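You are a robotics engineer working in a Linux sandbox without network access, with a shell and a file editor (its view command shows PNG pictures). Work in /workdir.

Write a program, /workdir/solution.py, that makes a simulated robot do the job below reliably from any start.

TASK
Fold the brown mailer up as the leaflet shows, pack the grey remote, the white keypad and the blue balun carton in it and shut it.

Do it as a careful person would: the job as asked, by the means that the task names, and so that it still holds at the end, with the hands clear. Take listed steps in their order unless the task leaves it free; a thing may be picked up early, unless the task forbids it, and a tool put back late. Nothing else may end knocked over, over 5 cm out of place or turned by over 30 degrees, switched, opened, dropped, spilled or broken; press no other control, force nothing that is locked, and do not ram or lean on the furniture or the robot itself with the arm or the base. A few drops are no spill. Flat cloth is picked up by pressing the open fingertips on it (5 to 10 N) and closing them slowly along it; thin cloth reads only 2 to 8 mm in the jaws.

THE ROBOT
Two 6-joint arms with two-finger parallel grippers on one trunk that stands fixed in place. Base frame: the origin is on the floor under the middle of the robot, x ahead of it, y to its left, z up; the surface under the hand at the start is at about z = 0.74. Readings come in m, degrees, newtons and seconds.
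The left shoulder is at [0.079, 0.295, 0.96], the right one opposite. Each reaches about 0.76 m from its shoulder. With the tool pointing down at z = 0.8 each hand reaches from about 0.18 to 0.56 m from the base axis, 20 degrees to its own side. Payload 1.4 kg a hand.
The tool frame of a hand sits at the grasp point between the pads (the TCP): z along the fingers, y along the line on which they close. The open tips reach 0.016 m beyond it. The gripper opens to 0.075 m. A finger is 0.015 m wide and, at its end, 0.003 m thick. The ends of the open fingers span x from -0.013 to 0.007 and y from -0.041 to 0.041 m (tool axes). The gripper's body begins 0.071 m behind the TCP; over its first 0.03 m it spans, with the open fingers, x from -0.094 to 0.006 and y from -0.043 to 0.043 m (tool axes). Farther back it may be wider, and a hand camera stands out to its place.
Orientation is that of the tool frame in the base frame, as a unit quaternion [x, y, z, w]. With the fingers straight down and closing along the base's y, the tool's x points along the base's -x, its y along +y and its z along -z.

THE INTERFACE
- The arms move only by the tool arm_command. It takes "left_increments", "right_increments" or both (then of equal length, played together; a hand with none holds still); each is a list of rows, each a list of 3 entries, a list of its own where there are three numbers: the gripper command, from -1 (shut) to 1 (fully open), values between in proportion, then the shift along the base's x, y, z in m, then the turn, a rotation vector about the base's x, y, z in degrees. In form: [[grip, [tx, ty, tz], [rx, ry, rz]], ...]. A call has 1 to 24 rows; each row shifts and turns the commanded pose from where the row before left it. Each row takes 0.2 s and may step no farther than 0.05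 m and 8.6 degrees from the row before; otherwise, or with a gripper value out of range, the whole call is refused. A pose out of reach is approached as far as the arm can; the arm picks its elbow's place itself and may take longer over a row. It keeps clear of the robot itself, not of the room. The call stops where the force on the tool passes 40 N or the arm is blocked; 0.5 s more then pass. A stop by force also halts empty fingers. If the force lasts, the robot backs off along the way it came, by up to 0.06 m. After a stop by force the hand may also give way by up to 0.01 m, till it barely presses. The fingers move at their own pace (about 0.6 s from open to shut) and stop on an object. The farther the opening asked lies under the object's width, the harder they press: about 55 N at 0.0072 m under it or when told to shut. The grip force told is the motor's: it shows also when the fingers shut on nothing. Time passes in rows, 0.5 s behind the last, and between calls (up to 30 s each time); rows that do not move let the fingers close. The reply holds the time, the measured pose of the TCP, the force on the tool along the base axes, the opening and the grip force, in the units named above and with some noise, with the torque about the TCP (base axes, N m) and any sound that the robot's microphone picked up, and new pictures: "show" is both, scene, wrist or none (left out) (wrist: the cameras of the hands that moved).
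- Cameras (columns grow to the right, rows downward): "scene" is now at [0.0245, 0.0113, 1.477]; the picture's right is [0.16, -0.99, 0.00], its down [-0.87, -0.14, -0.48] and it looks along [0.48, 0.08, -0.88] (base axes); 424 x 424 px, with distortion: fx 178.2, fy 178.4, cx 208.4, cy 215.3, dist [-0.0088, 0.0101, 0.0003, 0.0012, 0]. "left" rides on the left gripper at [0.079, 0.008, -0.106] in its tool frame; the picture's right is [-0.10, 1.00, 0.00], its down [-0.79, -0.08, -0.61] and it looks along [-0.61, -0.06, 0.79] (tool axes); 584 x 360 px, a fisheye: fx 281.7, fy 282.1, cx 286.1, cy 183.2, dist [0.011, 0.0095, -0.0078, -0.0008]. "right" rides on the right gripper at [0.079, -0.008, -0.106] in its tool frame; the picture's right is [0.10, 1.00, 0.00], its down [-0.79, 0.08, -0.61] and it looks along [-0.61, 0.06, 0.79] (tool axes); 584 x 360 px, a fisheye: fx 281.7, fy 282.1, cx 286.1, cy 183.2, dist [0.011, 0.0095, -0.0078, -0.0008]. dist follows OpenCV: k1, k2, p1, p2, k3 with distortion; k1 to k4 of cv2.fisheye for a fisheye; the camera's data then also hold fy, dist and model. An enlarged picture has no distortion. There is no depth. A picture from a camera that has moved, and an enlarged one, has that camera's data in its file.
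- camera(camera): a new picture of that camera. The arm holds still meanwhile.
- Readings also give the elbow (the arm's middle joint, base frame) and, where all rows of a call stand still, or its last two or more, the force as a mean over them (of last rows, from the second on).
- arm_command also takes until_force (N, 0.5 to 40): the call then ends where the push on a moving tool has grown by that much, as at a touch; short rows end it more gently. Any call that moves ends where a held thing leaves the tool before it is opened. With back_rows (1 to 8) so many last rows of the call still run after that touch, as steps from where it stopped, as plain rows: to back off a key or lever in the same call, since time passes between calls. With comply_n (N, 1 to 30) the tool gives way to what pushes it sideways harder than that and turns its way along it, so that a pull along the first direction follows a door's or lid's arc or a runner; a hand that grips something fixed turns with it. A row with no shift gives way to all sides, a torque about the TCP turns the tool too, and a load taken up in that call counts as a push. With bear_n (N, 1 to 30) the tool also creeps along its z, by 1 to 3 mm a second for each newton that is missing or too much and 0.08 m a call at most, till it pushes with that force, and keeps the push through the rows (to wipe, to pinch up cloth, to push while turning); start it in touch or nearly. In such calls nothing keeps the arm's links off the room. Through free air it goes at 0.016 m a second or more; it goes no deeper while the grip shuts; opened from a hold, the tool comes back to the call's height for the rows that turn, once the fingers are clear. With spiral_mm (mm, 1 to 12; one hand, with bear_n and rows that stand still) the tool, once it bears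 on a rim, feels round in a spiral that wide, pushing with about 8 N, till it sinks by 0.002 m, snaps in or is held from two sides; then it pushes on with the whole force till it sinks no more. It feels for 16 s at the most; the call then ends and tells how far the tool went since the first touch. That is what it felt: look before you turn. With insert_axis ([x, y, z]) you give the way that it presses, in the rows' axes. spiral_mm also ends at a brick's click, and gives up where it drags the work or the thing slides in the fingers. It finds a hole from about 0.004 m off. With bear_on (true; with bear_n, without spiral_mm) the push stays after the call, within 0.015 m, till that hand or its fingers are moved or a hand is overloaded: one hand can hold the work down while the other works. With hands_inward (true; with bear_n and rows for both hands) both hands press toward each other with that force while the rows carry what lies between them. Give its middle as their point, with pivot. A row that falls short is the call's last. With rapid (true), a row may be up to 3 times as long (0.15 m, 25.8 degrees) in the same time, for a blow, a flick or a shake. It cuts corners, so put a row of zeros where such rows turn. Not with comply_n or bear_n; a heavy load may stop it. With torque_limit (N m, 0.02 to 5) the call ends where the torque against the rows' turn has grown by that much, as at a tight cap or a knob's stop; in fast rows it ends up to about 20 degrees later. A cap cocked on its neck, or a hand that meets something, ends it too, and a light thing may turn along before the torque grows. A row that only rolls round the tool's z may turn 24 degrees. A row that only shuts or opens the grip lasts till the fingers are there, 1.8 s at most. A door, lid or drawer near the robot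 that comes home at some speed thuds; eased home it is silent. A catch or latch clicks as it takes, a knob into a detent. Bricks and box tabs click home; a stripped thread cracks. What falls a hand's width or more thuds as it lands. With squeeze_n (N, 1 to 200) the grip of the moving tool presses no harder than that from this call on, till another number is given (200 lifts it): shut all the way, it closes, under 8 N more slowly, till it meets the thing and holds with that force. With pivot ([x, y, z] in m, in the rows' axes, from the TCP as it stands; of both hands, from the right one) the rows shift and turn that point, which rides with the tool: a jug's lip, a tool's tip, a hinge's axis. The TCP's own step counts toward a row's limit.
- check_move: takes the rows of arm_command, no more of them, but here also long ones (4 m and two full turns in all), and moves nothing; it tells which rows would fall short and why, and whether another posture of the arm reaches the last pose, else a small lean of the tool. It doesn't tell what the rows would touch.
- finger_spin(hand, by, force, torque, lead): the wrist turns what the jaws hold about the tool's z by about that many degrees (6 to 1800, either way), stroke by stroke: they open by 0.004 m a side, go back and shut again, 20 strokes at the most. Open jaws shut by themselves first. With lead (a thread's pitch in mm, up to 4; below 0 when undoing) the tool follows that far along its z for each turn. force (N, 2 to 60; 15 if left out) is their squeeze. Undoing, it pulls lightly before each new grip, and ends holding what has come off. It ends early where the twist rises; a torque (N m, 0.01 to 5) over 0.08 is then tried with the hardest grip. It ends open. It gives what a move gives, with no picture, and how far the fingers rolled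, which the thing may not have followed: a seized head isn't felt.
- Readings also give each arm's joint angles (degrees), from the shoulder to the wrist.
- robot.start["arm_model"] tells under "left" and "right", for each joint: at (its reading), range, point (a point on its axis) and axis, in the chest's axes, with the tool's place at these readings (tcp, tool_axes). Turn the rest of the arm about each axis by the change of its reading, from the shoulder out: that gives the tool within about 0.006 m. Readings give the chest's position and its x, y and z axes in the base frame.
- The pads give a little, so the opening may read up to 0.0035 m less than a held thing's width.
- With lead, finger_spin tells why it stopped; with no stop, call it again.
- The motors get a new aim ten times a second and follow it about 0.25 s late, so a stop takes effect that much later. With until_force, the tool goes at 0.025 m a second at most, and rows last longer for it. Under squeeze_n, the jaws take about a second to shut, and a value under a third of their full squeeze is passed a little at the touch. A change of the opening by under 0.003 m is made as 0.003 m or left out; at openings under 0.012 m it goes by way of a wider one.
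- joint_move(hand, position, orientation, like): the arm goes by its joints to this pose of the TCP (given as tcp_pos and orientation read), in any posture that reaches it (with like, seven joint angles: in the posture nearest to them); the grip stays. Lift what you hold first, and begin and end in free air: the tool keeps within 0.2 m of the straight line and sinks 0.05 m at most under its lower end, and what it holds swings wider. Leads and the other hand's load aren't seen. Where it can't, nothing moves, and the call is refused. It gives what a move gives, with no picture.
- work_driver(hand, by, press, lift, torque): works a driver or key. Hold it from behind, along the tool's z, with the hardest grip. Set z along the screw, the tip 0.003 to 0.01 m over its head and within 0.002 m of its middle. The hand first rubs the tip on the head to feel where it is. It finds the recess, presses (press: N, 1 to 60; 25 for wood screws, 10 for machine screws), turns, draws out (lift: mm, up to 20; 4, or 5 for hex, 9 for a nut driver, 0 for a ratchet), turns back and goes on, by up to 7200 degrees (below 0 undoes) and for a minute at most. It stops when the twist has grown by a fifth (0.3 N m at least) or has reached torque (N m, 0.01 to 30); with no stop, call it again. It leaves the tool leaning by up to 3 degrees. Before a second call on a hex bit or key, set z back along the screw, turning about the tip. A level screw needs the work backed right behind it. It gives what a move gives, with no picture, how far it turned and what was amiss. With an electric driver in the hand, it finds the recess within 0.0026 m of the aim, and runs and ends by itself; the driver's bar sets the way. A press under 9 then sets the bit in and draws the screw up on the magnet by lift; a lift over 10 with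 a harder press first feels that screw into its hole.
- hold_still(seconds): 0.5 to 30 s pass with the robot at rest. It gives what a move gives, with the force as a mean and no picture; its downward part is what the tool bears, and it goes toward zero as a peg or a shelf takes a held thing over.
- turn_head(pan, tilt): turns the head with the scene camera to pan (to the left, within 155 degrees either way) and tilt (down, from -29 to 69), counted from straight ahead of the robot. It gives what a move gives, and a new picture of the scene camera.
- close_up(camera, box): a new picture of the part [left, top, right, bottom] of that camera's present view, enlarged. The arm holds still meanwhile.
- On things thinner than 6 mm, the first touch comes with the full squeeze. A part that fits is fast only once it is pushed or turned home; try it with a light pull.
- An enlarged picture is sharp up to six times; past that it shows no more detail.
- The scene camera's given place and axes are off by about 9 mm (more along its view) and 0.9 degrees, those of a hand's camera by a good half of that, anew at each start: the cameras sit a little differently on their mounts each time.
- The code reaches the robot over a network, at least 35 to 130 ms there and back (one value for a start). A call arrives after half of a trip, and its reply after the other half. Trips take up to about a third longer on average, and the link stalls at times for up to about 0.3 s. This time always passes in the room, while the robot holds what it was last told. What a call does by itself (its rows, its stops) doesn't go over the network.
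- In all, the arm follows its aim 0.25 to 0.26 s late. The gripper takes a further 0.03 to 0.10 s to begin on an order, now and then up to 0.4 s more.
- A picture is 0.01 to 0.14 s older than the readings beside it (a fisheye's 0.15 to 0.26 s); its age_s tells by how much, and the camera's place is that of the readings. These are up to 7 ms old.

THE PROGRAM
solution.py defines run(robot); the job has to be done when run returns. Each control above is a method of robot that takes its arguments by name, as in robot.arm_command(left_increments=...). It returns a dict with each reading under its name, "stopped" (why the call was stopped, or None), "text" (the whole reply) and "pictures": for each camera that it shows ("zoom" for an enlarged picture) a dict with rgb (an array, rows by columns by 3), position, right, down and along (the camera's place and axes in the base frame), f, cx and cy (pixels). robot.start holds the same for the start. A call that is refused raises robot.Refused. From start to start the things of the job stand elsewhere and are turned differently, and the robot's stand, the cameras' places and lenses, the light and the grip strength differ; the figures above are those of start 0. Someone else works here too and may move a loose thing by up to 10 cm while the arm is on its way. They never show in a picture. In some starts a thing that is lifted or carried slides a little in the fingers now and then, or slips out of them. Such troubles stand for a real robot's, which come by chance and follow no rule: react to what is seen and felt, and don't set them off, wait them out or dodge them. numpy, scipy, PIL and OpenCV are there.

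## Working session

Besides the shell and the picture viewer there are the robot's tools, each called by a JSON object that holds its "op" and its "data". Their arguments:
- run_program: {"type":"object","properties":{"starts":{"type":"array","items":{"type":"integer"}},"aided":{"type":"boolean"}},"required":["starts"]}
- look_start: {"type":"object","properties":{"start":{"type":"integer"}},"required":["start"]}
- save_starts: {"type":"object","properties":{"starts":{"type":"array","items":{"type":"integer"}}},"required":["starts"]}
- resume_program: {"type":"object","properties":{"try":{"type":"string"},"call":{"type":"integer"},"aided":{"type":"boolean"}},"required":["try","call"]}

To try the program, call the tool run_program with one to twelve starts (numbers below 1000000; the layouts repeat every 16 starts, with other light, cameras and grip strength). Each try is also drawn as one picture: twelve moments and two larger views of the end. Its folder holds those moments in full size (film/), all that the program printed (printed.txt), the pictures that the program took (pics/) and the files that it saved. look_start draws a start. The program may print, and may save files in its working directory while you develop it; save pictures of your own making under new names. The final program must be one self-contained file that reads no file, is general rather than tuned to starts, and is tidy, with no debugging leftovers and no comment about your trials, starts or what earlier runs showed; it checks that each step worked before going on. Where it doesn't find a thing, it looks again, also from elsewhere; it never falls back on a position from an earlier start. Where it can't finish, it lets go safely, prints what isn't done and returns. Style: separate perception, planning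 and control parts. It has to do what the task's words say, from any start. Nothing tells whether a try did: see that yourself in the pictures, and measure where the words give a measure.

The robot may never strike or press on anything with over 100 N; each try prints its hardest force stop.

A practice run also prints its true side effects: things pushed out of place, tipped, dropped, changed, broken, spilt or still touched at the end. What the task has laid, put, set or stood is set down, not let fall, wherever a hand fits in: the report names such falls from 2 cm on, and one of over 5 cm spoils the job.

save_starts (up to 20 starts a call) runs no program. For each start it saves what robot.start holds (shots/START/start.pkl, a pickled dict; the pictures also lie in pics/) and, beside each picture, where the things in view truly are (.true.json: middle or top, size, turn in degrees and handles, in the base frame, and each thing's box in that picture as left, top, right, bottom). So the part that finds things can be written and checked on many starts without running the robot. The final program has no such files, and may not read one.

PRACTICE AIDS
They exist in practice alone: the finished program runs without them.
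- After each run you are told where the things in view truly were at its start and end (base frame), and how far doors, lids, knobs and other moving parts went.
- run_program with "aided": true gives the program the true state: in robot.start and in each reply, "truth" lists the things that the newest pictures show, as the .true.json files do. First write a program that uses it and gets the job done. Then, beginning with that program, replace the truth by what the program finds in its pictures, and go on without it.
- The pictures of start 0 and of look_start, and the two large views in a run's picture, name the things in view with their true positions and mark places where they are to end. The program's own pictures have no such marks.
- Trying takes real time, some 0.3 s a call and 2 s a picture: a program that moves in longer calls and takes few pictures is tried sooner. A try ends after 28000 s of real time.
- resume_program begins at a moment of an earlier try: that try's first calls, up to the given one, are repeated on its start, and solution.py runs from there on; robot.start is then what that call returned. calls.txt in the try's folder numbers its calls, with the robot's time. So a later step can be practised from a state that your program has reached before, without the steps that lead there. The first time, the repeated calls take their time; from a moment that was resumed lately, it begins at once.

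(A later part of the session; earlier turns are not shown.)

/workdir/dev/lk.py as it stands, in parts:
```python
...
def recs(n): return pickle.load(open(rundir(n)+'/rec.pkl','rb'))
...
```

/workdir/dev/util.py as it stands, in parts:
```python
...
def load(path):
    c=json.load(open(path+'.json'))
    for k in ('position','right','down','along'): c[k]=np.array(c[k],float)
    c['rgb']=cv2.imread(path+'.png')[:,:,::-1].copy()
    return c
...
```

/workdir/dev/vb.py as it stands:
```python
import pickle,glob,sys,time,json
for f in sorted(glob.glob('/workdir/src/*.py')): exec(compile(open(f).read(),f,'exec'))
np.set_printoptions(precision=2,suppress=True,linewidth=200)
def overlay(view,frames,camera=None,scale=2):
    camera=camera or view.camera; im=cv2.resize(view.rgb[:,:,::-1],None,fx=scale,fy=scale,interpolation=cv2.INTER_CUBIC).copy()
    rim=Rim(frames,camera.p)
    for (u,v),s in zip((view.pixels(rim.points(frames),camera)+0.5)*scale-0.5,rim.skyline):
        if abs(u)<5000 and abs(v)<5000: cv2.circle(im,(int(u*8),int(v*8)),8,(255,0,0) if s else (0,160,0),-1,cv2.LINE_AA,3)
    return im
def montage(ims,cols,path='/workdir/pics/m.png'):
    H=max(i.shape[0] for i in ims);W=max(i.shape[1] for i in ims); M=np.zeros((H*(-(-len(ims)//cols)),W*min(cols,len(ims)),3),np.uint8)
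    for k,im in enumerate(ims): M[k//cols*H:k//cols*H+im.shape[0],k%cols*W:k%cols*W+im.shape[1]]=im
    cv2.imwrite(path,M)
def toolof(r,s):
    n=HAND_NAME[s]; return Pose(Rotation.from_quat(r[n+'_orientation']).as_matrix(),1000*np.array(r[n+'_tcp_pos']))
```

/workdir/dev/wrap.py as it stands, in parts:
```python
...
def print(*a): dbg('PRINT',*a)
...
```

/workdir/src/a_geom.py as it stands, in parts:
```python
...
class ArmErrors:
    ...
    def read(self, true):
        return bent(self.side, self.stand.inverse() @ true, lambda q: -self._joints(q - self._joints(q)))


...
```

{"op": "run_program", "data": {"starts": [178,181,184,185,187,188,190,191], "aided": true}}

```text
start 178: the program ran to its end; ended at 1180 s after 691 calls; force stops 0; side effects: none; picture: runs/127_start178/film.png
truly, at the start (base frame, m): brown mailer middle [0.438, 0.025, 0.741], turned -75.0 degrees; grey remote middle [0.662, 0.315, 0.748], turned 131.0 degrees; brown mailer inside top [0.442, 0.026, 0.743], turned -75.0 degrees; white keypad middle [0.466, -0.296, 0.748], turned -92.0 degrees; blue balun carton middle [0.656, -0.146, 0.748], turned -147.0 degrees; brown mailer left front ear middle [0.321, 0.117, 0.741], turned to -0.0 degrees (shut 90.0, open 0.0); brown mailer right front ear middle [0.384, -0.114, 0.741], turned to -0.0 degrees (shut 90.0, open 0.0); brown mailer left outer wall middle [0.403, 0.152, 0.741], turned to -0.0 degrees (shut 90.0, open 0.0); brown mailer left wall top middle [0.393, 0.188, 0.741], turned to 0.0 degrees (shut 90.0, open 0.0); brown mailer front wall middle [0.351, 0.001, 0.741], turned to -0.0 degrees (shut 90.0, open 0.0); brown mailer left inner wall middle [0.384, 0.223, 0.741], turned to 0.0 degrees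 (shut 90.0, open 0.0); brown mailer right outer wall middle [0.473, -0.102, 0.741], turned to -0.0 degrees (shut 90.0, open 0.0); brown mailer right wall top middle [0.483, -0.138, 0.741], turned to 0.0 degrees (shut 90.0, open 0.0); brown mailer left back ear middle [0.492, 0.164, 0.741], turned to 0.0 degrees (shut 90.0, open 0.0); brown mailer right inner wall middle [0.492, -0.173, 0.741], turned to 0.0 degrees (shut 90.0, open 0.0); brown mailer back wall middle [0.525, 0.049, 0.741], turned to -0.0 degrees (shut 90.0, open 0.0)
truly, at the end (base frame, m): brown mailer middle [0.415, -0.028, 0.741], turned -107.0 degrees; brown mailer right wall top middle [0.387, -0.119, 0.809], turned to 90.3 degrees (shut 90.0, open 0.0); brown mailer right outer wall middle [0.386, -0.122, 0.775], turned to 89.6 degrees (shut 90.0, open 0.0); brown mailer right front ear middle [0.357, -0.11, 0.774], turned to 89.5 degrees (shut 90.0, open 0.0); brown mailer right inner wall middle [0.388, -0.115, 0.776], turned to 89.1 degrees (shut 90.0, open 0.0); brown mailer right lid wing middle [0.392, -0.108, 0.782], turned to 97.8 degrees (shut 90.0, open 0.0); brown mailer left front ear middle [0.412, 0.072, 0.774], turned to 89.5 degrees (shut 90.0, open 0.0); brown mailer left wall top middle [0.443, 0.063, 0.809], turned to 88.2 degrees (shut 90.0, open 0.0); brown mailer left outer wall middle [0.444, 0.066, 0.775], turned to 89.6 degrees (shut 90.0, open 0.0); brown mailer left inner wall middle [0.441, 0.06, 0.776], turned to 91.2 degrees (shut 90.0, open 0.0); brown mailer left lid wing middle [0.442, 0.055, 0.782], turned to 89.1 degrees (shut 90.0, open 0.0); brown mailer lid middle [0.415, -0.028, 0.806], turned to 91.1 degrees (shut 90.0, open 0.0); brown mailer tuck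 flap middle [0.363, -0.012, 0.774], turned to 88.5 degrees (shut 90.0, open 0.0); brown mailer front wall middle [0.361, -0.011, 0.775], turned to 89.4 degrees (shut 90.0, open 0.0); brown mailer back wall middle [0.468, -0.044, 0.775], turned to 91.0 degrees (shut 90.0, open 0.0); emitter middle [0.538, -0.58, 0.763], turned -90.0 degrees
truly, parts that move: brown mailer left front ear turns from 90 (shut) to 0 (open) degrees: -0 at the start, -0 to 150.6 on the way, 89.5 at the end; brown mailer right front ear turns from 90 (shut) to 0 (open) degrees: -0 at the start, -0.1 to 157.8 on the way, 89.5 at the end; brown mailer left outer wall turns from 90 (shut) to 0 (open) degrees: -0 at the start, -0 to 90.4 on the way, 89.6 at the end; brown mailer left wall top turns from 90 (shut) to 0 (open) degrees: 0 at the start, 0 to 92.8 on the way, 88.2 at the end; brown mailer front wall turns from 90 (shut) to 0 (open) degrees: -0 at the start, -0 to 128.9 on the way, 89.4 at the end; brown mailer left inner wall turns from 90 (shut) to 0 (open) degrees: 0 at the start, 0 to 110 on the way, 91.2 at the end; brown mailer right outer wall turns from 90 (shut) to 0 (open) degrees: -0 at the start, -0 to 90.4 on the way, 89.6 at the end; brown mailer right wall top turns from 90 (shut) to 0 (open) degrees: 0 at the start, -0.9 to 99.4 on the way, 90.3 at the end
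DONE

start 181: the program ran to its end; ended at 1072 s after 581 calls; force stops 0; side effects: none; picture: runs/127_start181/film.png
truly, at the start (base frame, m): brown mailer middle [0.373, -0.006, 0.741], turned -83.0 degrees; grey remote middle [0.339, 0.347, 0.748], turned -123.0 degrees; brown mailer inside top [0.377, -0.005, 0.743], turned -83.0 degrees; white keypad middle [0.512, -0.228, 0.748], turned -46.0 degrees; blue balun carton middle [0.475, -0.409, 0.748], turned -29.0 degrees; brown mailer right inner wall middle [0.398, -0.209, 0.741], turned to 0.0 degrees (shut 90.0, open 0.0); brown mailer right wall top middle [0.393, -0.173, 0.741], turned to 0.0 degrees (shut 90.0, open 0.0); brown mailer right front ear middle [0.3, -0.136, 0.741], turned to -0.0 degrees (shut 90.0, open 0.0); brown mailer right outer wall middle [0.389, -0.137, 0.741], turned to -0.0 degrees (shut 90.0, open 0.0); brown mailer left front ear middle [0.27, 0.103, 0.741], turned to -0.0 degrees (shut 90.0, open 0.0); brown mailer right back ear middle [0.476, -0.114, 0.741], turned to 0.0 degrees (shut 90.0, open 0.0); brown mailer left outer wall middle [0.357, 0.125, 0.741], turned to -0.0 degrees (shut 90.0, open 0.0); brown mailer front wall middle [0.284, -0.017, 0.741], turned to 0.0 degrees (shut 90.0, open 0.0); brown mailer left wall top middle [0.352, 0.162, 0.741], turned to 0.0 degrees (shut 90.0, open 0.0); brown mailer left inner wall middle [0.348, 0.198, 0.741], turned to 0.0 degrees (shut 90.0, open 0.0); brown mailer left back ear middle [0.446, 0.124, 0.741], turned to 0.0 degrees (shut 90.0, open 0.0)
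truly, at the end (base frame, m): brown mailer middle [0.393, -0.008, 0.741], turned -104.0 degrees; brown mailer right wall top middle [0.37, -0.1, 0.809], turned to 90.3 degrees (shut 90.0, open 0.0); brown mailer right outer wall middle [0.369, -0.103, 0.775], turned to 89.6 degrees (shut 90.0, open 0.0); brown mailer right front ear middle [0.339, -0.092, 0.774], turned to 89.5 degrees (shut 90.0, open 0.0); brown mailer right inner wall middle [0.371, -0.096, 0.776], turned to 89.1 degrees (shut 90.0, open 0.0); brown mailer right lid wing middle [0.373, -0.092, 0.782], turned to 90.9 degrees (shut 90.0, open 0.0); brown mailer left front ear middle [0.386, 0.092, 0.774], turned to 89.5 degrees (shut 90.0, open 0.0); brown mailer left wall top middle [0.417, 0.085, 0.809], turned to 89.6 degrees (shut 90.0, open 0.0); brown mailer left outer wall middle [0.417, 0.088, 0.775], turned to 89.6 degrees (shut 90.0, open 0.0); brown mailer left inner wall middle [0.416, 0.081, 0.776], turned to 89.8 degrees (shut 90.0, open 0.0); brown mailer left lid wing middle [0.415, 0.075, 0.782], turned to 93.1 degrees (shut 90.0, open 0.0); brown mailer lid middle [0.393, -0.008, 0.807], turned to 91.0 degrees (shut 90.0, open 0.0); emitter middle [0.388, -0.63, 0.763], turned -90.0 degrees; brown mailer front wall middle [0.338, 0.006, 0.775], turned to 89.4 degrees (shut 90.0, open 0.0); ribbed block middle [0.388, -0.63, 0.748], turned -90.0 degrees; brown mailer tuck flap middle [0.341, 0.006, 0.775], turned to 88.7 degrees (shut 90.0, open 0.0)
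truly, parts that move: brown mailer right inner wall turns from 90 (shut) to 0 (open) degrees: 0 at the start, -0.4 to 109.9 on the way, 89.1 at the end; brown mailer right wall top turns from 90 (shut) to 0 (open) degrees: 0 at the start, -2 to 99.6 on the way, 90.3 at the end; brown mailer right front ear turns from 90 (shut) to 0 (open) degrees: -0 at the start, -1.2 to 150.9 on the way, 89.5 at the end; brown mailer right outer wall turns from 90 (shut) to 0 (open) degrees: -0 at the start, -0 to 90.4 on the way, 89.6 at the end; brown mailer left front ear turns from 90 (shut) to 0 (open) degrees: -0 at the start, -1.2 to 151.3 on the way, 89.5 at the end; brown mailer right back ear turns from 90 (shut) to 0 (open) degrees: 0 at the start, -14.6 to 148.4 on the way, 89.5 at the end; brown mailer left outer wall turns from 90 (shut) to 0 (open) degrees: -0 at the start, -0 to 90.4 on the way, 89.6 at the end; brown mailer front wall turns from 90 (shut) to 0 (open) degrees: 0 at the start, 0 to 134.6 on the way, 89.4 at the end
DONE

start 184: the program ran to its end; ended at 1006 s after 555 calls; force stops 1, the hardest at 40 N; side effects: none; picture: runs/127_start184/film.png
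truly, at the start (base frame, m): brown mailer middle [0.404, -0.056, 0.741], turned -81.0 degrees; grey remote middle [0.433, 0.285, 0.748], turned -63.0 degrees; brown mailer inside top [0.408, -0.055, 0.743], turned -81.0 degrees; white keypad middle [0.31, -0.368, 0.748], turned 151.0 degrees; blue balun carton middle [0.486, -0.356, 0.748], turned 136.0 degrees; brown mailer left front ear middle [0.298, 0.049, 0.741], turned to -0.0 degrees (shut 90.0, open 0.0); brown mailer right front ear middle [0.334, -0.188, 0.741], turned to -0.0 degrees (shut 90.0, open 0.0); brown mailer right outer wall middle [0.424, -0.186, 0.741], turned to -0.0 degrees (shut 90.0, open 0.0); brown mailer right wall top middle [0.429, -0.223, 0.741], turned to 0.0 degrees (shut 90.0, open 0.0); brown mailer left outer wall middle [0.384, 0.075, 0.741], turned to -0.0 degrees (shut 90.0, open 0.0); brown mailer right inner wall middle [0.435, -0.259, 0.741], turned to 0.0 degrees (shut 90.0, open 0.0); brown mailer left wall top middle [0.378, 0.111, 0.741], turned to 0.0 degrees (shut 90.0, open 0.0); brown mailer front wall middle [0.315, -0.069, 0.741], turned to 0.0 degrees (shut 90.0, open 0.0); brown mailer left inner wall middle [0.372, 0.147, 0.741], turned to 0.0 degrees (shut 90.0, open 0.0); brown mailer right back ear middle [0.509, -0.161, 0.741], turned to 0.0 degrees (shut 90.0, open 0.0); brown mailer left back ear middle [0.473, 0.076, 0.741], turned to 0.0 degrees (shut 90.0, open 0.0)
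truly, at the end (base frame, m): brown mailer middle [0.389, -0.03, 0.741], turned -107.0 degrees; brown mailer right wall top middle [0.361, -0.121, 0.809], turned to 88.6 degrees (shut 90.0, open 0.0); brown mailer right outer wall middle [0.36, -0.124, 0.775], turned to 89.6 degrees (shut 90.0, open 0.0); brown mailer right front ear middle [0.331, -0.112, 0.774], turned to 89.5 degrees (shut 90.0, open 0.0); brown mailer right inner wall middle [0.362, -0.117, 0.776], turned to 90.8 degrees (shut 90.0, open 0.0); brown mailer right lid wing middle [0.365, -0.112, 0.782], turned to 94.3 degrees (shut 90.0, open 0.0); brown mailer left front ear middle [0.386, 0.07, 0.774], turned to 89.5 degrees (shut 90.0, open 0.0); brown mailer left wall top middle [0.416, 0.061, 0.809], turned to 88.4 degrees (shut 90.0, open 0.0); brown mailer left outer wall middle [0.417, 0.064, 0.775], turned to 89.6 degrees (shut 90.0, open 0.0); brown mailer left inner wall middle [0.415, 0.057, 0.776], turned to 90.9 degrees (shut 90.0, open 0.0); brown mailer left lid wing middle [0.415, 0.05, 0.782], turned to 96.3 degrees (shut 90.0, open 0.0); brown mailer lid middle [0.389, -0.03, 0.806], turned to 91.4 degrees (shut 90.0, open 0.0); brown mailer tuck flap middle [0.337, -0.014, 0.774], turned to 88.2 degrees (shut 90.0, open 0.0); brown mailer front wall middle [0.334, -0.013, 0.775], turned to 89.4 degrees (shut 90.0, open 0.0); brown mailer back wall middle [0.442, -0.046, 0.775], turned to 90.9 degrees (shut 90.0, open 0.0); leaflet middle [0.69, -0.416, 0.873], turned -101.0 degrees
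truly, parts that move: brown mailer left front ear turns from 90 (shut) to 0 (open) degrees: -0 at the start, -0 to 157.1 on the way, 89.5 at the end; brown mailer right front ear turns from 90 (shut) to 0 (open) degrees: -0 at the start, -0.1 to 151.2 on the way, 89.5 at the end; brown mailer right outer wall turns from 90 (shut) to 0 (open) degrees: -0 at the start, -0 to 90.4 on the way, 89.6 at the end; brown mailer right wall top turns from 90 (shut) to 0 (open) degrees: 0 at the start, -0.9 to 99.6 on the way, 88.6 at the end; brown mailer left outer wall turns from 90 (shut) to 0 (open) degrees: -0 at the start, -0 to 90.5 on the way, 89.6 at the end; brown mailer right inner wall turns from 90 (shut) to 0 (open) degrees: 0 at the start, 0 to 109.2 on the way, 90.8 at the end; brown mailer left wall top turns from 90 (shut) to 0 (open) degrees: 0 at the start, 0 to 90.2 on the way, 88.4 at the end; brown mailer front wall turns from 90 (shut) to 0 (open) degrees: 0 at the start, -0.6 to 129.9 on the way, 89.4 at the end
DONE

start 185: the program ran to its end; ended at 1126 s after 647 calls; force stops 0; side effects: none; picture: runs/127_start185/film.png
truly, at the start (base frame, m): brown mailer middle [0.437, -0.094, 0.741], turned -85.0 degrees; grey remote middle [0.5, 0.227, 0.748], turned -177.0 degrees; brown mailer inside top [0.441, -0.094, 0.743], turned -85.0 degrees; white keypad middle [0.515, -0.496, 0.748], turned 6.0 degrees; blue balun carton middle [0.408, -0.389, 0.748], turned 160.0 degrees; brown mailer left front ear middle [0.338, 0.018, 0.741], turned to -0.0 degrees (shut 90.0, open 0.0); brown mailer front wall middle [0.347, -0.101, 0.741], turned to 0.0 degrees (shut 90.0, open 0.0); brown mailer left outer wall middle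 [0.426, 0.038, 0.741], turned to -0.0 degrees (shut 90.0, open 0.0); brown mailer left wall top middle [0.423, 0.074, 0.741], turned to 0.0 degrees (shut 90.0, open 0.0); brown mailer left inner wall middle [0.42, 0.111, 0.741], turned to 0.0 degrees (shut 90.0, open 0.0); brown mailer left back ear middle [0.515, 0.033, 0.741], turned to 0.0 degrees (shut 90.0, open 0.0); brown mailer right front ear middle [0.358, -0.221, 0.741], turned to -0.0 degrees (shut 90.0, open 0.0); brown mailer back wall middle [0.526, -0.086, 0.741], turned to -0.0 degrees (shut 90.0, open 0.0); brown mailer right outer wall middle [0.448, -0.225, 0.741], turned to -0.0 degrees (shut 90.0, open 0.0); brown mailer left lid wing middle [0.605, 0.032, 0.741], turned to 0.0 degrees (shut 90.0, open 0.0); brown mailer right wall top middle [0.451, -0.262, 0.741], turned to 0.0 degrees (shut 90.0, open 0.0)
truly, at the end (base frame, m): brown mailer middle [0.403, -0.017, 0.741], turned -105.0 degrees; brown mailer right wall top middle [0.379, -0.109, 0.809], turned to 89.0 degrees (shut 90.0, open 0.0); brown mailer right outer wall middle [0.378, -0.112, 0.775], turned to 89.6 degrees (shut 90.0, open 0.0); brown mailer right front ear middle [0.348, -0.101, 0.774], turned to 89.5 degrees (shut 90.0, open 0.0); brown mailer right inner wall middle [0.38, -0.105, 0.776], turned to 90.3 degrees (shut 90.0, open 0.0); brown mailer right lid wing middle [0.383, -0.099, 0.782], turned to 95.0 degrees (shut 90.0, open 0.0); brown mailer left front ear middle [0.398, 0.083, 0.774], turned to 89.5 degrees (shut 90.0, open 0.0); brown mailer left wall top middle [0.428, 0.075, 0.809], turned to 88.6 degrees (shut 90.0, open 0.0); brown mailer left outer wall middle [0.429, 0.078, 0.775], turned to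 89.6 degrees (shut 90.0, open 0.0); brown mailer left inner wall middle [0.427, 0.071, 0.776], turned to 90.8 degrees (shut 90.0, open 0.0); brown mailer left lid wing middle [0.427, 0.065, 0.782], turned to 93.4 degrees (shut 90.0, open 0.0); brown mailer lid middle [0.404, -0.017, 0.807], turned to 91.1 degrees (shut 90.0, open 0.0); brown mailer tuck flap middle [0.352, -0.003, 0.775], turned to 88.5 degrees (shut 90.0, open 0.0); brown mailer front wall middle [0.349, -0.002, 0.775], turned to 89.4 degrees (shut 90.0, open 0.0); brown mailer back wall middle [0.457, -0.032, 0.775], turned to 91.0 degrees (shut 90.0, open 0.0)
truly, parts that move: brown mailer left front ear turns from 90 (shut) to 0 (open) degrees: -0 at the start, -1.7 to 155.1 on the way, 89.5 at the end; brown mailer front wall turns from 90 (shut) to 0 (open) degrees: 0 at the start, 0 to 135.2 on the way, 89.4 at the end; brown mailer left outer wall turns from 90 (shut) to 0 (open) degrees: -0 at the start, -0 to 90.4 on the way, 89.6 at the end; brown mailer left wall top turns from 90 (shut) to 0 (open) degrees: 0 at the start, -0.1 to 96 on the way, 88.6 at the end; brown mailer left inner wall turns from 90 (shut) to 0 (open) degrees: 0 at the start, 0 to 108.3 on the way, 90.8 at the end; brown mailer left back ear turns from 90 (shut) to 0 (open) degrees: 0 at the start, -17 to 145.9 on the way, 89.5 at the end; brown mailer right front ear turns from 90 (shut) to 0 (open) degrees: -0 at the start, -1.7 to 148 on the way, 89.5 at the end; brown mailer back wall turns from 90 (shut) to 0 (open) degrees: -0 at the start, -0 to 92.4 on the way, 91 at the end
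DONE

start 187: the program ran to its end; ended at 1311 s after 724 calls; force stops 0; side effects: none; picture: runs/127_start187/film.png
truly, at the start (base frame, m): brown mailer middle [0.484, -0.174, 0.741], turned 16.0 degrees; grey remote middle [0.518, 0.251, 0.748], turned -117.0 degrees; brown mailer inside top [0.483, -0.171, 0.743], turned 16.0 degrees; white keypad middle [0.528, -0.367, 0.748], turned 67.0 degrees; blue balun carton middle [0.518, -0.538, 0.748], turned 6.0 degrees; brown mailer left lid wing middle [0.328, -0.033, 0.741], turned to 0.0 degrees (shut 90.0, open 0.0); brown mailer left front ear middle [0.393, -0.293, 0.741], turned to -0.0 degrees (shut 90.0, open 0.0); brown mailer left back ear middle [0.345, -0.122, 0.741], turned to 0.0 degrees (shut 90.0, open 0.0); brown mailer left inner wall middle [0.287, -0.231, 0.741], turned to -0.0 degrees (shut 90.0, open 0.0); brown mailer lid middle [0.436, -0.003, 0.741], turned to -0.0 degrees (shut 90.0, open 0.0); brown mailer tuck flap middle [0.412, 0.079, 0.741], turned to -0.0 degrees (shut 90.0, open 0.0); brown mailer left wall top middle [0.322, -0.221, 0.741], turned to -0.0 degrees (shut 90.0, open 0.0); brown mailer left outer wall middle [0.358, -0.211, 0.741], turned to -0.0 degrees (shut 90.0, open 0.0); brown mailer back wall middle [0.46, -0.088, 0.741], turned to -0.0 degrees (shut 90.0, open 0.0); brown mailer front wall middle [0.509, -0.261, 0.741], turned to 0.0 degrees (shut 90.0, open 0.0); brown mailer right lid wing middle [0.543, 0.028, 0.741], turned to 0.0 degrees (shut 90.0, open 0.0)
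truly, at the end (base frame, m): brown mailer middle [0.386, -0.017, 0.741], turned -107.0 degrees; brown mailer right wall top middle [0.358, -0.108, 0.808], turned to 90.6 degrees (shut 90.0, open 0.0); brown mailer right outer wall middle [0.357, -0.111, 0.775], turned to 89.6 degrees (shut 90.0, open 0.0); brown mailer right inner wall middle [0.359, -0.104, 0.775], turned to 88.8 degrees (shut 90.0, open 0.0); brown mailer right front ear middle [0.328, -0.099, 0.774], turned to 89.5 degrees (shut 90.0, open 0.0); brown mailer right lid wing middle [0.362, -0.101, 0.781], turned to 90.3 degrees (shut 90.0, open 0.0); brown mailer left front ear middle [0.383, 0.083, 0.774], turned to 89.5 degrees (shut 90.0, open 0.0); brown mailer left wall top middle [0.414, 0.074, 0.809], turned to 88.6 degrees (shut 90.0, open 0.0); brown mailer left outer wall middle [0.415, 0.077, 0.775], turned to 89.6 degrees (shut 90.0, open 0.0); brown mailer left inner wall middle [0.413, 0.07, 0.776], turned to 90.8 degrees (shut 90.0, open 0.0); brown mailer left lid wing middle [0.413, 0.066, 0.781], turned to 89.1 degrees (shut 90.0, open 0.0); brown mailer lid middle [0.386, -0.017, 0.806], turned to 91.5 degrees (shut 90.0, open 0.0); brown mailer back wall middle [0.439, -0.034, 0.775], turned to 90.9 degrees (shut 90.0, open 0.0); brown mailer tuck flap middle [0.334, -0.001, 0.774], turned to 88.1 degrees (shut 90.0, open 0.0); brown mailer front wall middle [0.331, 0.0, 0.775], turned to 89.4 degrees (shut 90.0, open 0.0)
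truly, parts that move: brown mailer left lid wing turns from 90 (shut) to 0 (open) degrees: 0 at the start, -0.1 to 148.5 on the way, 89.1 at the end; brown mailer left front ear turns from 90 (shut) to 0 (open) degrees: -0 at the start, -0.7 to 154.6 on the way, 89.5 at the end; brown mailer left back ear turns from 90 (shut) to 0 (open) degrees: 0 at the start, -18.1 to 148.8 on the way, 89.5 at the end; brown mailer left inner wall turns from 90 (shut) to 0 (open) degrees: -0 at the start, -0 to 107.5 on the way, 90.8 at the end; brown mailer lid turns from 90 (shut) to 0 (open) degrees: -0 at the start, -7.1 to 91.5 on the way, 91.5 at the end; brown mailer tuck flap turns from 90 (shut) to 0 (open) degrees: -0 at the start, -0 to 129.5 on the way, 88.1 at the end; brown mailer left wall top turns from 90 (shut) to 0 (open) degrees: -0 at the start, -0.4 to 97.6 on the way, 88.6 at the end; brown mailer left outer wall turns from 90 (shut) to 0 (open) degrees: -0 at the start, -0.4 to 90.4 on the way, 89.6 at the end
DONE

start 188: the program ran to its end; ended at 1200 s after 653 calls; force stops 0; side effects: none; picture: runs/127_start188/film.png
truly, at the start (base frame, m): brown mailer middle [0.489, -0.12, 0.741], turned 29.0 degrees; grey remote middle [0.414, 0.235, 0.748], turned -96.0 degrees; brown mailer inside top [0.487, -0.116, 0.743], turned 29.0 degrees; white keypad middle [0.508, -0.35, 0.748], turned -72.0 degrees; blue balun carton middle [0.38, -0.364, 0.748], turned 105.0 degrees; brown mailer left lid wing middle [0.304, -0.019, 0.741], turned to 0.0 degrees (shut 90.0, open 0.0); brown mailer left front ear middle [0.428, -0.256, 0.741], turned to -0.0 degrees (shut 90.0, open 0.0); brown mailer left wall top middle [0.342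, -0.203, 0.741], turned to -0.0 degrees (shut 90.0, open 0.0); brown mailer left inner wall middle [0.31, -0.22, 0.741], turned to 0.0 degrees (shut 90.0, open 0.0); brown mailer left outer wall middle [0.374, -0.185, 0.741], turned to -0.0 degrees (shut 90.0, open 0.0); brown mailer tuck flap middle [0.36, 0.109, 0.741], turned to -0.0 degrees (shut 90.0, open 0.0); brown mailer left back ear middle [0.341, -0.101, 0.741], turned to 0.0 degrees (shut 90.0, open 0.0); brown mailer lid middle [0.401, 0.036, 0.741], turned to -0.0 degrees (shut 90.0, open 0.0); brown mailer front wall middle [0.533, -0.198, 0.741], turned to 0.0 degrees (shut 90.0, open 0.0); brown mailer back wall middle [0.445, -0.041, 0.741], turned to -0.0 degrees (shut 90.0, open 0.0); brown mailer right lid wing middle [0.499, 0.09, 0.741], turned to 0.0 degrees (shut 90.0, open 0.0)
truly, at the end (base frame, m): brown mailer middle [0.386, -0.009, 0.741], turned -104.0 degrees; brown mailer right wall top middle [0.363, -0.101, 0.809], turned to 88.7 degrees (shut 90.0, open 0.0); brown mailer right outer wall middle [0.362, -0.105, 0.775], turned to 89.6 degrees (shut 90.0, open 0.0); brown mailer right front ear middle [0.332, -0.094, 0.774], turned to 89.5 degrees (shut 90.0, open 0.0); brown mailer right inner wall middle [0.364, -0.098, 0.776], turned to 90.7 degrees (shut 90.0, open 0.0); brown mailer right lid wing middle [0.367, -0.092, 0.781], turned to 94.1 degrees (shut 90.0, open 0.0); brown mailer left front ear middle [0.378, 0.091, 0.774], turned to 89.5 degrees (shut 90.0, open 0.0); brown mailer left wall top middle [0.409, 0.083, 0.809], turned to 88.8 degrees (shut 90.0, open 0.0); brown mailer left outer wall middle [0.41, 0.086, 0.775], turned to 89.6 degrees (shut 90.0, open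 0.0); brown mailer left inner wall middle [0.408, 0.08, 0.776], turned to 90.6 degrees (shut 90.0, open 0.0); brown mailer left lid wing middle [0.409, 0.075, 0.781], turned to 89.1 degrees (shut 90.0, open 0.0); brown mailer lid middle [0.386, -0.009, 0.806], turned to 91.5 degrees (shut 90.0, open 0.0); brown mailer tuck flap middle [0.334, 0.004, 0.774], turned to 88.1 degrees (shut 90.0, open 0.0); brown mailer front wall middle [0.331, 0.005, 0.775], turned to 89.4 degrees (shut 90.0, open 0.0); brown mailer back wall middle [0.44, -0.023, 0.775], turned to 90.9 degrees (shut 90.0, open 0.0)
truly, parts that move: brown mailer left lid wing turns from 90 (shut) to 0 (open) degrees: 0 at the start, 0 to 154.4 on the way, 89.1 at the end; brown mailer left front ear turns from 90 (shut) to 0 (open) degrees: -0 at the start, -0.3 to 152.3 on the way, 89.5 at the end; brown mailer left wall top turns from 90 (shut) to 0 (open) degrees: -0 at the start, -0 to 97.5 on the way, 88.8 at the end; brown mailer left inner wall turns from 90 (shut) to 0 (open) degrees: 0 at the start, -0.1 to 109.5 on the way, 90.6 at the end; brown mailer left outer wall turns from 90 (shut) to 0 (open) degrees: -0 at the start, -0.6 to 90.4 on the way, 89.6 at the end; brown mailer tuck flap turns from 90 (shut) to 0 (open) degrees: -0 at the start, -0.3 to 130.2 on the way, 88.1 at the end; brown mailer left back ear turns from 90 (shut) to 0 (open) degrees: 0 at the start, -17.3 to 146.2 on the way, 89.5 at the end; brown mailer lid turns from 90 (shut) to 0 (open) degrees: -0 at the start, -4.9 to 91.5 on the way, 91.5 at the end
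DONE

start 190: the program ran to its end; ended at 1213 s after 697 calls; force stops 0; side effects: none; picture: runs/127_start190/film.png
truly, at the start (base frame, m): brown mailer middle [0.529, -0.12, 0.741], turned 36.0 degrees; grey remote middle [0.474, 0.283, 0.748], turned 41.0 degrees; brown mailer inside top [0.527, -0.116, 0.743], turned 36.0 degrees; white keypad middle [0.39, -0.372, 0.748], turned 155.0 degrees; blue balun carton middle [0.635, -0.468, 0.748], turned 179.0 degrees; brown mailer left inner wall middle [0.364, -0.242, 0.741], turned to 0.0 degrees (shut 90.0, open 0.0); brown mailer left lid wing middle [0.333, -0.043, 0.741], turned to 0.0 degrees (shut 90.0, open 0.0); brown mailer left wall top middle [0.393, -0.22, 0.741], turned to 0.0 degrees (shut 90.0, open 0.0); brown mailer left outer wall middle [0.423, -0.198, 0.741], turned to -0.0 degrees (shut 90.0, open 0.0); brown mailer left back ear middle [0.38, -0.12, 0.741], turned to 0.0 degrees (shut 90.0, open 0.0); brown mailer tuck flap middle [0.373, 0.092, 0.741], turned to -0.0 degrees (shut 90.0, open 0.0); brown mailer lid middle [0.423, 0.024, 0.741], turned to -0.0 degrees (shut 90.0, open 0.0); brown mailer left front ear middle [0.485, -0.262, 0.741], turned to -0.0 degrees (shut 90.0, open 0.0); brown mailer back wall middle [0.476, -0.047, 0.741], turned to -0.0 degrees (shut 90.0, open 0.0); brown mailer right lid wing middle [0.513, 0.09, 0.741], turned to 0.0 degrees (shut 90.0, open 0.0); brown mailer front wall middle [0.583, -0.192, 0.741], turned to 0.0 degrees (shut 90.0, open 0.0)
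truly, at the end (base frame, m): brown mailer middle [0.41, -0.017, 0.741], turned -103.0 degrees; brown mailer right wall top middle [0.389, -0.109, 0.809], turned to 89.5 degrees (shut 90.0, open 0.0); brown mailer right outer wall middle [0.388, -0.113, 0.775], turned to 89.6 degrees (shut 90.0, open 0.0); brown mailer right front ear middle [0.358, -0.102, 0.774], turned to 89.5 degrees (shut 90.0, open 0.0); brown mailer right inner wall middle [0.39, -0.106, 0.776], turned to 89.9 degrees (shut 90.0, open 0.0); brown mailer right lid wing middle [0.393, -0.1, 0.781], turned to 93.3 degrees (shut 90.0, open 0.0); brown mailer left front ear middle [0.401, 0.083, 0.774], turned to 89.5 degrees (shut 90.0, open 0.0); brown mailer left wall top middle [0.432, 0.076, 0.809], turned to 88.2 degrees (shut 90.0, open 0.0); brown mailer left outer wall middle [0.432, 0.079, 0.775], turned to 89.6 degrees (shut 90.0, open 0.0); brown mailer left inner wall middle [0.431, 0.072, 0.776], turned to 91.2 degrees (shut 90.0, open 0.0); brown mailer left lid wing middle [0.431, 0.068, 0.781], turned to 90.5 degrees (shut 90.0, open 0.0); brown mailer lid middle [0.411, -0.017, 0.806], turned to 91.5 degrees (shut 90.0, open 0.0); brown mailer front wall middle [0.355, -0.004, 0.775], turned to 89.4 degrees (shut 90.0, open 0.0); brown mailer tuck flap middle [0.358, -0.005, 0.774], turned to 88.1 degrees (shut 90.0, open 0.0); brown mailer back wall middle [0.465, -0.029, 0.775], turned to 90.9 degrees (shut 90.0, open 0.0)
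truly, parts that move: brown mailer left inner wall turns from 90 (shut) to 0 (open) degrees: 0 at the start, 0 to 108.4 on the way, 91.2 at the end; brown mailer left lid wing turns from 90 (shut) to 0 (open) degrees: 0 at the start, 0 to 155.2 on the way, 90.5 at the end; brown mailer left wall top turns from 90 (shut) to 0 (open) degrees: 0 at the start, -0.1 to 93.5 on the way, 88.2 at the end; brown mailer left outer wall turns from 90 (shut) to 0 (open) degrees: -0 at the start, -0.5 to 90.4 on the way, 89.6 at the end; brown mailer left back ear turns from 90 (shut) to 0 (open) degrees: 0 at the start, -17.3 to 144.6 on the way, 89.5 at the end; brown mailer tuck flap turns from 90 (shut) to 0 (open) degrees: -0 at the start, -0 to 122.8 on the way, 88.1 at the end; brown mailer lid turns from 90 (shut) to 0 (open) degrees: -0 at the start, -6.5 to 91.5 on the way, 91.5 at the end; brown mailer left front ear turns from 90 (shut) to 0 (open) degrees: -0 at the start, -0.5 to 152.1 on the way, 89.5 at the end
DONE

start 191: the program ran to its end; ended at 1138 s after 644 calls; force stops 0; side effects: none; picture: runs/127_start191/film.png
truly, at the start (base frame, m): brown mailer middle [0.391, -0.139, 0.741], turned -63.0 degrees; grey remote middle [0.368, 0.186, 0.748], turned 131.0 degrees; brown mailer inside top [0.395, -0.137, 0.743], turned -63.0 degrees; white keypad middle [0.377, -0.414, 0.748], turned 75.0 degrees; blue balun carton middle [0.575, -0.298, 0.748], turned -132.0 degrees; brown mailer left wall top middle [0.313, 0.011, 0.742], turned to 0.0 degrees (shut 90.0, open 0.0); brown mailer left inner wall middle [0.297, 0.043, 0.742], turned to 0.0 degrees (shut 90.0, open 0.0); brown mailer left outer wall middle [0.33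, -0.022, 0.742], turned to 0.0 degrees (shut 90.0, open 0.0); brown mailer left front ear middle [0.257, -0.073, 0.742], turned to -0.0 degrees (shut 90.0, open 0.0); brown mailer left back ear middle [0.415, 0.008, 0.741], turned to 0.0 degrees (shut 90.0, open 0.0); brown mailer right front ear middle [0.368, -0.286, 0.742], turned to -0.0 degrees (shut 90.0, open 0.0); brown mailer front wall middle [0.312, -0.18, 0.742], turned to 0.0 degrees (shut 90.0, open 0.0); brown mailer right outer wall middle [0.452, -0.256, 0.742], turned to 0.0 degrees (shut 90.0, open 0.0); brown mailer right wall top middle [0.469, -0.289, 0.742], turned to 0.0 degrees (shut 90.0, open 0.0); brown mailer back wall middle [0.471, -0.097, 0.741], turned to 0.0 degrees (shut 90.0, open 0.0); brown mailer left lid wing middle [0.498, 0.042, 0.742], turned to 0.0 degrees (shut 90.0, open 0.0)
truly, at the end (base frame, m): brown mailer middle [0.38, -0.004, 0.741], turned -104.0 degrees; brown mailer right wall top middle [0.358, -0.097, 0.809], turned to 90.1 degrees (shut 90.0, open 0.0); brown mailer right outer wall middle [0.357, -0.1, 0.775], turned to 89.6 degrees (shut 90.0, open 0.0); brown mailer right front ear middle [0.327, -0.089, 0.774], turned to 89.5 degrees (shut 90.0, open 0.0); brown mailer right inner wall middle [0.359, -0.093, 0.776], turned to 89.3 degrees (shut 90.0, open 0.0); brown mailer right lid wing middle [0.361, -0.089, 0.781], turned to 89.1 degrees (shut 90.0, open 0.0); brown mailer left front ear middle [0.372, 0.096, 0.774], turned to 89.5 degrees (shut 90.0, open 0.0); brown mailer left wall top middle [0.402, 0.088, 0.809], turned to 88.6 degrees (shut 90.0, open 0.0); brown mailer left outer wall middle [0.403, 0.092, 0.775], turned to 89.6 degrees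 (shut 90.0, open 0.0); brown mailer left inner wall middle [0.402, 0.085, 0.776], turned to 90.8 degrees (shut 90.0, open 0.0); brown mailer left lid wing middle [0.401, 0.078, 0.782], turned to 94.9 degrees (shut 90.0, open 0.0); brown mailer lid middle [0.381, -0.004, 0.806], turned to 91.3 degrees (shut 90.0, open 0.0); brown mailer front wall middle [0.325, 0.009, 0.775], turned to 89.4 degrees (shut 90.0, open 0.0); brown mailer back wall middle [0.434, -0.017, 0.775], turned to 91.0 degrees (shut 90.0, open 0.0); brown mailer tuck flap middle [0.328, 0.009, 0.774], turned to 88.3 degrees (shut 90.0, open 0.0)
truly, parts that move: brown mailer left wall top turns from 90 (shut) to 0 (open) degrees: 0 at the start, 0 to 94.6 on the way, 88.6 at the end; brown mailer left inner wall turns from 90 (shut) to 0 (open) degrees: 0 at the start, 0 to 109.5 on the way, 90.8 at the end; brown mailer left outer wall turns from 90 (shut) to 0 (open) degrees: 0 at the start, 0 to 90.4 on the way, 89.6 at the end; brown mailer left front ear turns from 90 (shut) to 0 (open) degrees: -0 at the start, -0.4 to 150.3 on the way, 89.5 at the end; brown mailer left back ear turns from 90 (shut) to 0 (open) degrees: 0 at the start, -17.1 to 145.5 on the way, 89.5 at the end; brown mailer right front ear turns from 90 (shut) to 0 (open) degrees: -0 at the start, -0.3 to 148.7 on the way, 89.5 at the end; brown mailer front wall turns from 90 (shut) to 0 (open) degrees: 0 at the start, 0 to 134 on the way, 89.4 at the end; brown mailer right outer wall turns from 90 (shut) to 0 (open) degrees: 0 at the start, 0 to 90.4 on the way, 89.6 at the end
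DONE
```

```bash
cd /workdir; python3 dev/s.py
```

```text
127_start178 [keypad stow #55: miss1] [remote packed #376: take*2 miss1] [keypad packed #471: miss1] [balun carton packed #498: slide*3 draw*3 miss5] => DONE #691 t1180 cpu110
127_start181 [keypad stow #55: take*2 !the jaws did not shut across the keypad miss2] [blank in middle #105: slide*2] [keypad packed #422: miss1] [lid shut #551: e5] => DONE #581 t1072 cpu98
127_start184 [remote stow #55: !the jaws did not shut across the remote miss1] [front folded #98: peel*2] [keypad packed #400: miss1] [lid shut #528: e7] => DONE #555 t1006 cpu92
127_start185 [blank in middle #111: slide*2] [keypad packed #448: take*2 miss2] => DONE #647 t1126 cpu98
127_start187 [remote stow #55: take*2 put_down*2] [blank in middle #109: slide*6] [keypad packed #483: take*2 miss2] [balun carton packed #532: take*3 put_in*2 !stopped in row 21 (right hand): the held thing left the too] [lid shut #699: e6] => DONE #724 t1311 cpu115
127_start188 [remote stow #55: take*2 put_down*2] [blank in middle #107: slide*6] [back folded #228: q0.53 e17] [keypad packed #489: miss1] [lid shut #625: e6] => DONE #653 t1200 cpu112
127_start190 [remote stow #55: take*2 put_down*2 miss1] [blank in middle #111: slide*6] [keypad packed #493: miss1] [balun carton packed #519: take*2] [lid shut #668: e9] => DONE #697 t1213 cpu109
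127_start191 [blank in middle #126: slide*3] [keypad packed #466: miss1] [right wing folded #566: fold_wing*2] => DONE #644 t1138 cpu102
```

```bash
cd /workdir; python3 - <<'EOF'
exec(open('/workdir/dev/lk.py').read().split("if __name__")[0])
for c in recs('127_start184'):
    s=c['r'].get('stopped')
    if s and 'as much as was asked' not in s and 'held thing' not in s: print(c['n'],s[:200],{k:v for k,v in c['kw'].items() if 'incr' not in k})
EOF
for s in 184 181; do echo == $s; awk '/out of the way #55/{p=1;print;next} /^-- /{p=0} p' runs/127_start$s/log.txt | cut -c1-130 | head -24; done; echo; awk '/balun carton packed/{p=1;print;next} /^-- /{p=0} p' runs/127_start178/log.txt | cut -c1-110 | head -50
```

```text
135 stopped in row 5 (right hand): the force on the tool passed its limit at 40 N (the readings are from after the stop); the commanded pose is now the measured one {'show': 'none', 'until_force': 9}
== 184
-- the remote out of the way #55
  item #58 remote (430,296,29) err 0,-2,0
  item #67 remote None 
> take -1 remote (0, -15, 15, -30, 30) #55-69 SETBACK the jaws did not shut across the remote
PRINT Setback, the remote out of the way: the jaws did not shut across the remote
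> withdraw #69-72 t101 
  look #75   (410,-44,-79) q0.96 err -0,0,-0.0 
  item #77 remote (512,334,26) err -3,0,1
== 181
-- the keypad out of the way #55
  item #68 keypad None 
> take 1 keypad (0, -15, 15, -30, 30) #55-70 SETBACK the jaws did not shut across the keypad
PRINT Setback, the keypad out of the way: the jaws did not shut across the keypad
> withdraw #70-73 t107 
  look #76   (370,-11,-84) q0.96 err -0,-0,-0.0 
  item #79 keypad (474,-294,44) err 0,-1,4
  item #90 keypad None 
> take 1 keypad (0, -15, 15, -30, 30) #80-92 t128 
> put_down (522,-308,100) #92-97 t137 
  look #101   (370,-11,-84) q0.96 err -0,-0,-0.0 
  item #104 keypad (520,-306,103) err 0,0,3

-- the balun carton packed #498
> slide  11 #498-506 t854 
> draw 1 [ 658. -134.  756.] [-63.8 -28.7  -0. ] #498-506 t854 
  look #508   (412,-7,-88) q0.98 err 1,-1,-0.1 lid=4/0?
  inside [860, 3368, 0]
  item #510 balun carton None 
  item #511 balun carton None 
  item #512 balun carton None 
  item #515 balun carton None 
  item #515 balun carton None 
  item #518 balun carton (592,-156,122) err 1,3,-2
> search balun carton #512-519 t867 
> slide  11 #519-526 t880 
> draw 1 [ 592. -156.  756.] [-62.9 -30.8  -0. ] #519-526 t880 
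  look #528   (412,-6,-88) q0.99 err 1,-1,-0.1 lid=4/0?
  inside [920, 3376, 0]
  item #530 balun carton (518,-192,125) err -1,-1,0
> slide  11 #530-539 t897 
> draw 1 [ 518. -192.  756.] [-62.8 -30.9  -0. ] #530-539 t897 
  look #541   (412,-6,-88) q0.99 err 1,-0,-0.1 lid=4/0?
  inside [904, 3348, 0]
  item #543 balun carton (450,-220,124) err -1,0,-1
  item #546 balun carton (452,-224,123) err 3,-0,-2
> take 1 balun carton #543-555 t915 
> put_in 2 #555-565 t935 
  look #568   (412,-6,-88) q0.99 err 1,-1,-0.1 lid=4/0?
  inside [1716, 2000, 1912]
```

```bash
cd /workdir; awk '/front folded/{p=1;print;next} /^-- /{p=0} p' runs/127_start184/log.txt | cut -c1-130; python3 - <<'EOF'
exec(open('/workdir/dev/lk.py').read().split("if __name__")[0])
for c in recs('127_start184'):
    if 130<=c['n']<=138 and 'right_tcp_pos' in c['r']:
        r=c['r']; print(c['n'],{k:(np.round(np.sum([x[1] for x in v],0)*1000,1),len(v)) if 'incr' in k else v for k,v in c['kw'].items() if k!='show'},r['time_s'],r['right_tcp_pos'],r['right_ft_force'],r['right_joint angles'])
EOF
python3 dev/tr.py 127_start184 1 130 138 floor 1 front back | cut -c1-150
```

```text
-- the front folded #98
> press -1 back panel #98-105 t141 
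  look #106   (439,6,-65) q0.96 err 0,0,-0.0 back=0/-0
> peel 4 15 #106-115 t158 False
  look #116   (442,5,-64) q0.99 err -0,0,0.3 back=-0/0
> peel 4 18 #116-126 t177 True
> reach_under_front #126-135 t198 
> press -1 floor, clear of the front #135-144 t209 
  look #145   (445,4,-62) q0.94 err -0,-1,0.1 front=21/20 back=20/18
> fold_front 0 #145-148 t228 
  look #150   (452,4,-59) q0.98 err 1,0,0.3 front=72/74 back=17/18
130 {'seconds': 0.5} 181.5 [0.3627, -0.1298, 0.8205] [-0.5, -0.7, 3.6] [35.1, 10.9, 0.0, 159.3, -36.5, 86.8, -89.9]
131 {'right_increments': (array([  0.9,   1.6, -47.6]), 2)} 182.5 [0.359, -0.1316, 0.7677] [-1.3, -1.2, 1.6] [35.3, 28.5, 0.0, 159.4, -52.3, 87.0, -89.8]
132 {'right_increments': (array([69.9, 43. , 91.4]), 15)} 186.1 [0.4315, -0.0866, 0.8597] [-0.8, 0.3, -5.0] [34.1, 14.0, 0.0, 138.1, -18.3, 85.8, -90.8]
133 {'seconds': 7} 193.6 [0.4308, -0.0872, 0.8595] [1.7, 2.2, -3.9] [34.1, 13.9, 0.0, 138.2, -17.9, 85.6, -90.9]
134 {'right_increments': (array([-42.2, -20.6, -93.1]), 11)} 196.4 [0.3904, -0.1071, 0.7703] [1.1, -0.1, 4.4] [35.6, 30.9, 0.0, 151.0, -47.5, 87.1, -89.7]
135 {'right_increments': (array([  1.6,   1.5, -28.3]), 6), 'until_force': 9} 197.9 [0.3936, -0.1065, 0.7582] [-1.5, 0.6, -4.4] [35.7, 35.7, 0.0, 150.3, -52.8, 87.7, -89.7]
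136 {'left_increments': (array([ 3.4,  0.1, 70.2]), 2)} 198.9 [0.3929, -0.1069, 0.7577] [-2.4, -0.6, -3.1] [35.7, 35.7, 0.0, 150.3, -52.5, 87.7, -89.7]
137 {'left_increments': (array([-84.4,  -6.3,  -8.2]), 7)} 200.9 [0.393, -0.1069, 0.7578] [-0.7, 0.3, -4.2] [35.6, 35.7, 0.0, 150.3, -52.5, 87.7, -89.7]
138 {'left_increments': (array([ -0.3,  -0.4, -38.3]), 1)} 201.7 [0.393, -0.1069, 0.7578] [-0.7, 0.3, -3.3] [35.6, 35.7, 0.0, 150.3, -52.5, 87.7, -89.7]
130 hold [  72. -125.   63.] gap55 F [ 0. -1.  4.] front=1 back=12 box 442 -8 -64 tilt11  
131 arm_ [  73. -130.    9.] gap55 F [ 1. -2.  2.] front=1 back=12 box 442 -8 -64 tilt11  
132 arm_ [ 60. -45. 102.] gap55 F [-1. -1. -5.] front=2 back=43 box 455 -2 -64 tilt43  
133 hold [ 60. -46. 102.] gap55 F [-1.  2. -4.] front=2 back=43 box 455 -2 -64 tilt43  
134 arm_ [ 63. -91.  11.] gap55 F [1. 1. 4.] front=1 back=19 box 444 -7 -64 tilt19  
135 arm_ [ 64. -87.  -1.] gap55 F [-1. -1. -4.] front=1 back=19 box 444 -7 -64 tilt19 row 5 (right hand): the force on t 
136 arm_ [ 64. -88.  -1.] gap55 F [-1. -2. -3.] front=1 back=19 box 444 -7 -64 tilt19  
137 arm_ [ 64. -88.  -1.] gap55 F [-1. -0. -4.] front=1 back=19 box 444 -7 -64 tilt19  
138 arm_ [ 64. -88.  -1.] gap55 F [-1. -0. -3.] front=1 back=19 box 444 -7 -64 tilt19  
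```

```bash
cd /workdir; awk '/balun carton packed/{p=1;print;next} /^-- /{p=0} p' runs/127_start187/log.txt | cut -c1-140 | head -50; python3 - <<'EOF'
exec(open('/workdir/dev/lk.py').read().split("if __name__")[0])
import os
for d in sorted(glob.glob('runs/1[012]*')):
    if not os.path.exists(d+'/rec.pkl'): continue
    C=pickle.load(open(d+'/rec.pkl','rb'))
    for i,c in enumerate(C):
        s=c['r'].get('stopped') or ''
        if 'held thing' in s:
            side='right' if 'right hand' in s else 'left'
            g=[x['r'].get(side+'_finger_gap',0) for x in C[i-2:i]]
            if 0.034<g[-1]<0.053 and C[i-1]['r'].get(side+'_finger_force',0)>15:
                j=i-1
                while C[j]['r'].get(side+'_finger_force',99)>15: j-=1
                print(d[5:],c['n'],s[11:18],'t since grip %.1f'%(c['r']['time_s']-C[j+1]['r']['time_s']),c['r'][side+'_tcp_pos'],'gap',g[-1],c['r'].get('heard',''))
EOF
```

```text
-- the balun carton packed #532
  item #535 balun carton (520,-536,96) err 3,-2,1
  item #542 balun carton (502,-486,96) err 1,-3,1
> take 1 balun carton (0, -15, 15, -30, 30) #532-556 t979 
  NOTE 561 right hand out of reach, approached as far as the arm can : row 2 (row 2: joint 4 at its end (1 is at the shoulder); short by 0.0
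> put_down (522,-532,40) #556-561 t987 
  look #564   (389,-3,-88) q0.99 err -1,0,0.1 lid=2/0?
  inside [880, 3304, 0]
  item #566 balun carton (524,-532,41) err 0,-1,1
> take 1 balun carton #566-582 t1014 
  STOP 584 stopped in row 21 (right hand): the held thing left the tool; the commanded pose is now th
> put_in 2 #582-585 SETBACK stopped in row 21 (right hand): the held thing left the tool; the commanded pose is now the measured one
PRINT Setback, the balun carton packed: stopped in row 21 (right hand): the held thing left the tool; the commanded pose is now the measured
> withdraw #585-587 t1031 
  look #589   (389,-3,-88) q0.99 err -1,0,0.1 lid=2/0?
  inside [860, 3300, 0]
  item #591 balun carton (402,-222,92) err -1,-1,-1
> take 1 balun carton #591-603 t1051 
> put_in 2 #603-612 t1073 
  look #615   (389,-3,-88) q1.00 err -1,1,0.1 lid=2/0?
  inside [1884, 1808, 1872]Traceback (most recent call last):
  File "<stdin>", line 14, in <module>
KeyError: 'time_s'
```

```bash
cd /workdir; cat > dev/slips.py <<'EOF'
exec(open('/workdir/dev/lk.py').read().split("if __name__")[0])
import os
n=0
for d in sorted(glob.glob('/workdir/runs/*')):
    if not os.path.exists(d+'/rec.pkl'): continue
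    C=[c for c in pickle.load(open(d+'/rec.pkl','rb')) if 'left_finger_gap' in c['r'] and 'time_s' in c['r']]
    for i,c in enumerate(C):
        s=c['r'].get('stopped') or ''
        if 'held thing' in s and i>2:
            side='right' if 'right hand' in s else 'left'
            g=C[i-1]['r'][side+'_finger_gap']
            if 0.034<g<0.053 and C[i-1]['r'][side+'_finger_force']>15:
                j=i-1
                while C[j]['r'][side+'_finger_force']>15 and j: j-=1
                print(d[14:],c['n'],s[11:18],'t since grip %.1f'%(c['r']['time_s']-C[j+1]['r']['time_s']),C[j+1]['r'][side+'_tcp_pos'],c['r'][side+'_tcp_pos'],'gap',g,c['r'].get('heard',''))
EOF
python3 dev/slips.py | cut -c1-170
```

```text
Traceback (most recent call last):
  File "/workdir/dev/slips.py", line 6, in <module>
    C=[c for c in pickle.load(open(d+'/rec.pkl','rb')) if 'left_finger_gap' in c['r'] and 'time_s' in c['r']]
                                                                               ~^^^^^
TypeError: tuple indices must be integers or slices, not str
```

```bash
cd /workdir; sed -i "s/ if 'left_finger_gap' in c/ if isinstance(c,dict) and 'left_finger_gap' in c/" dev/slips.py; python3 dev/slips.py | cut -c1-170
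```

```text
094_start64 223 row 13  t since grip 5.3 [0.3707, -0.2635, 0.7611] [0.2811, -0.2538, 0.7914] gap 0.0414 
102_start91 66 row 2 ( t since grip 2.1 [0.5157, 0.2557, 0.7616] [0.5137, 0.2554, 0.7937] gap 0.0416 
109_start95 449 row 2 ( t since grip 1.5 [0.3767, -0.4176, 0.7609] [0.3767, -0.4167, 0.7956] gap 0.0413 
122_start147 465 row 8 ( t since grip 4.3 [0.501, -0.3083, 0.7607] [0.3952, -0.3041, 0.7997] gap 0.0412 
127_start187 584 row 21  t since grip 11.9 [0.5233, -0.5297, 0.7635] [0.3787, -0.1743, 0.8545] gap 0.0486 
```

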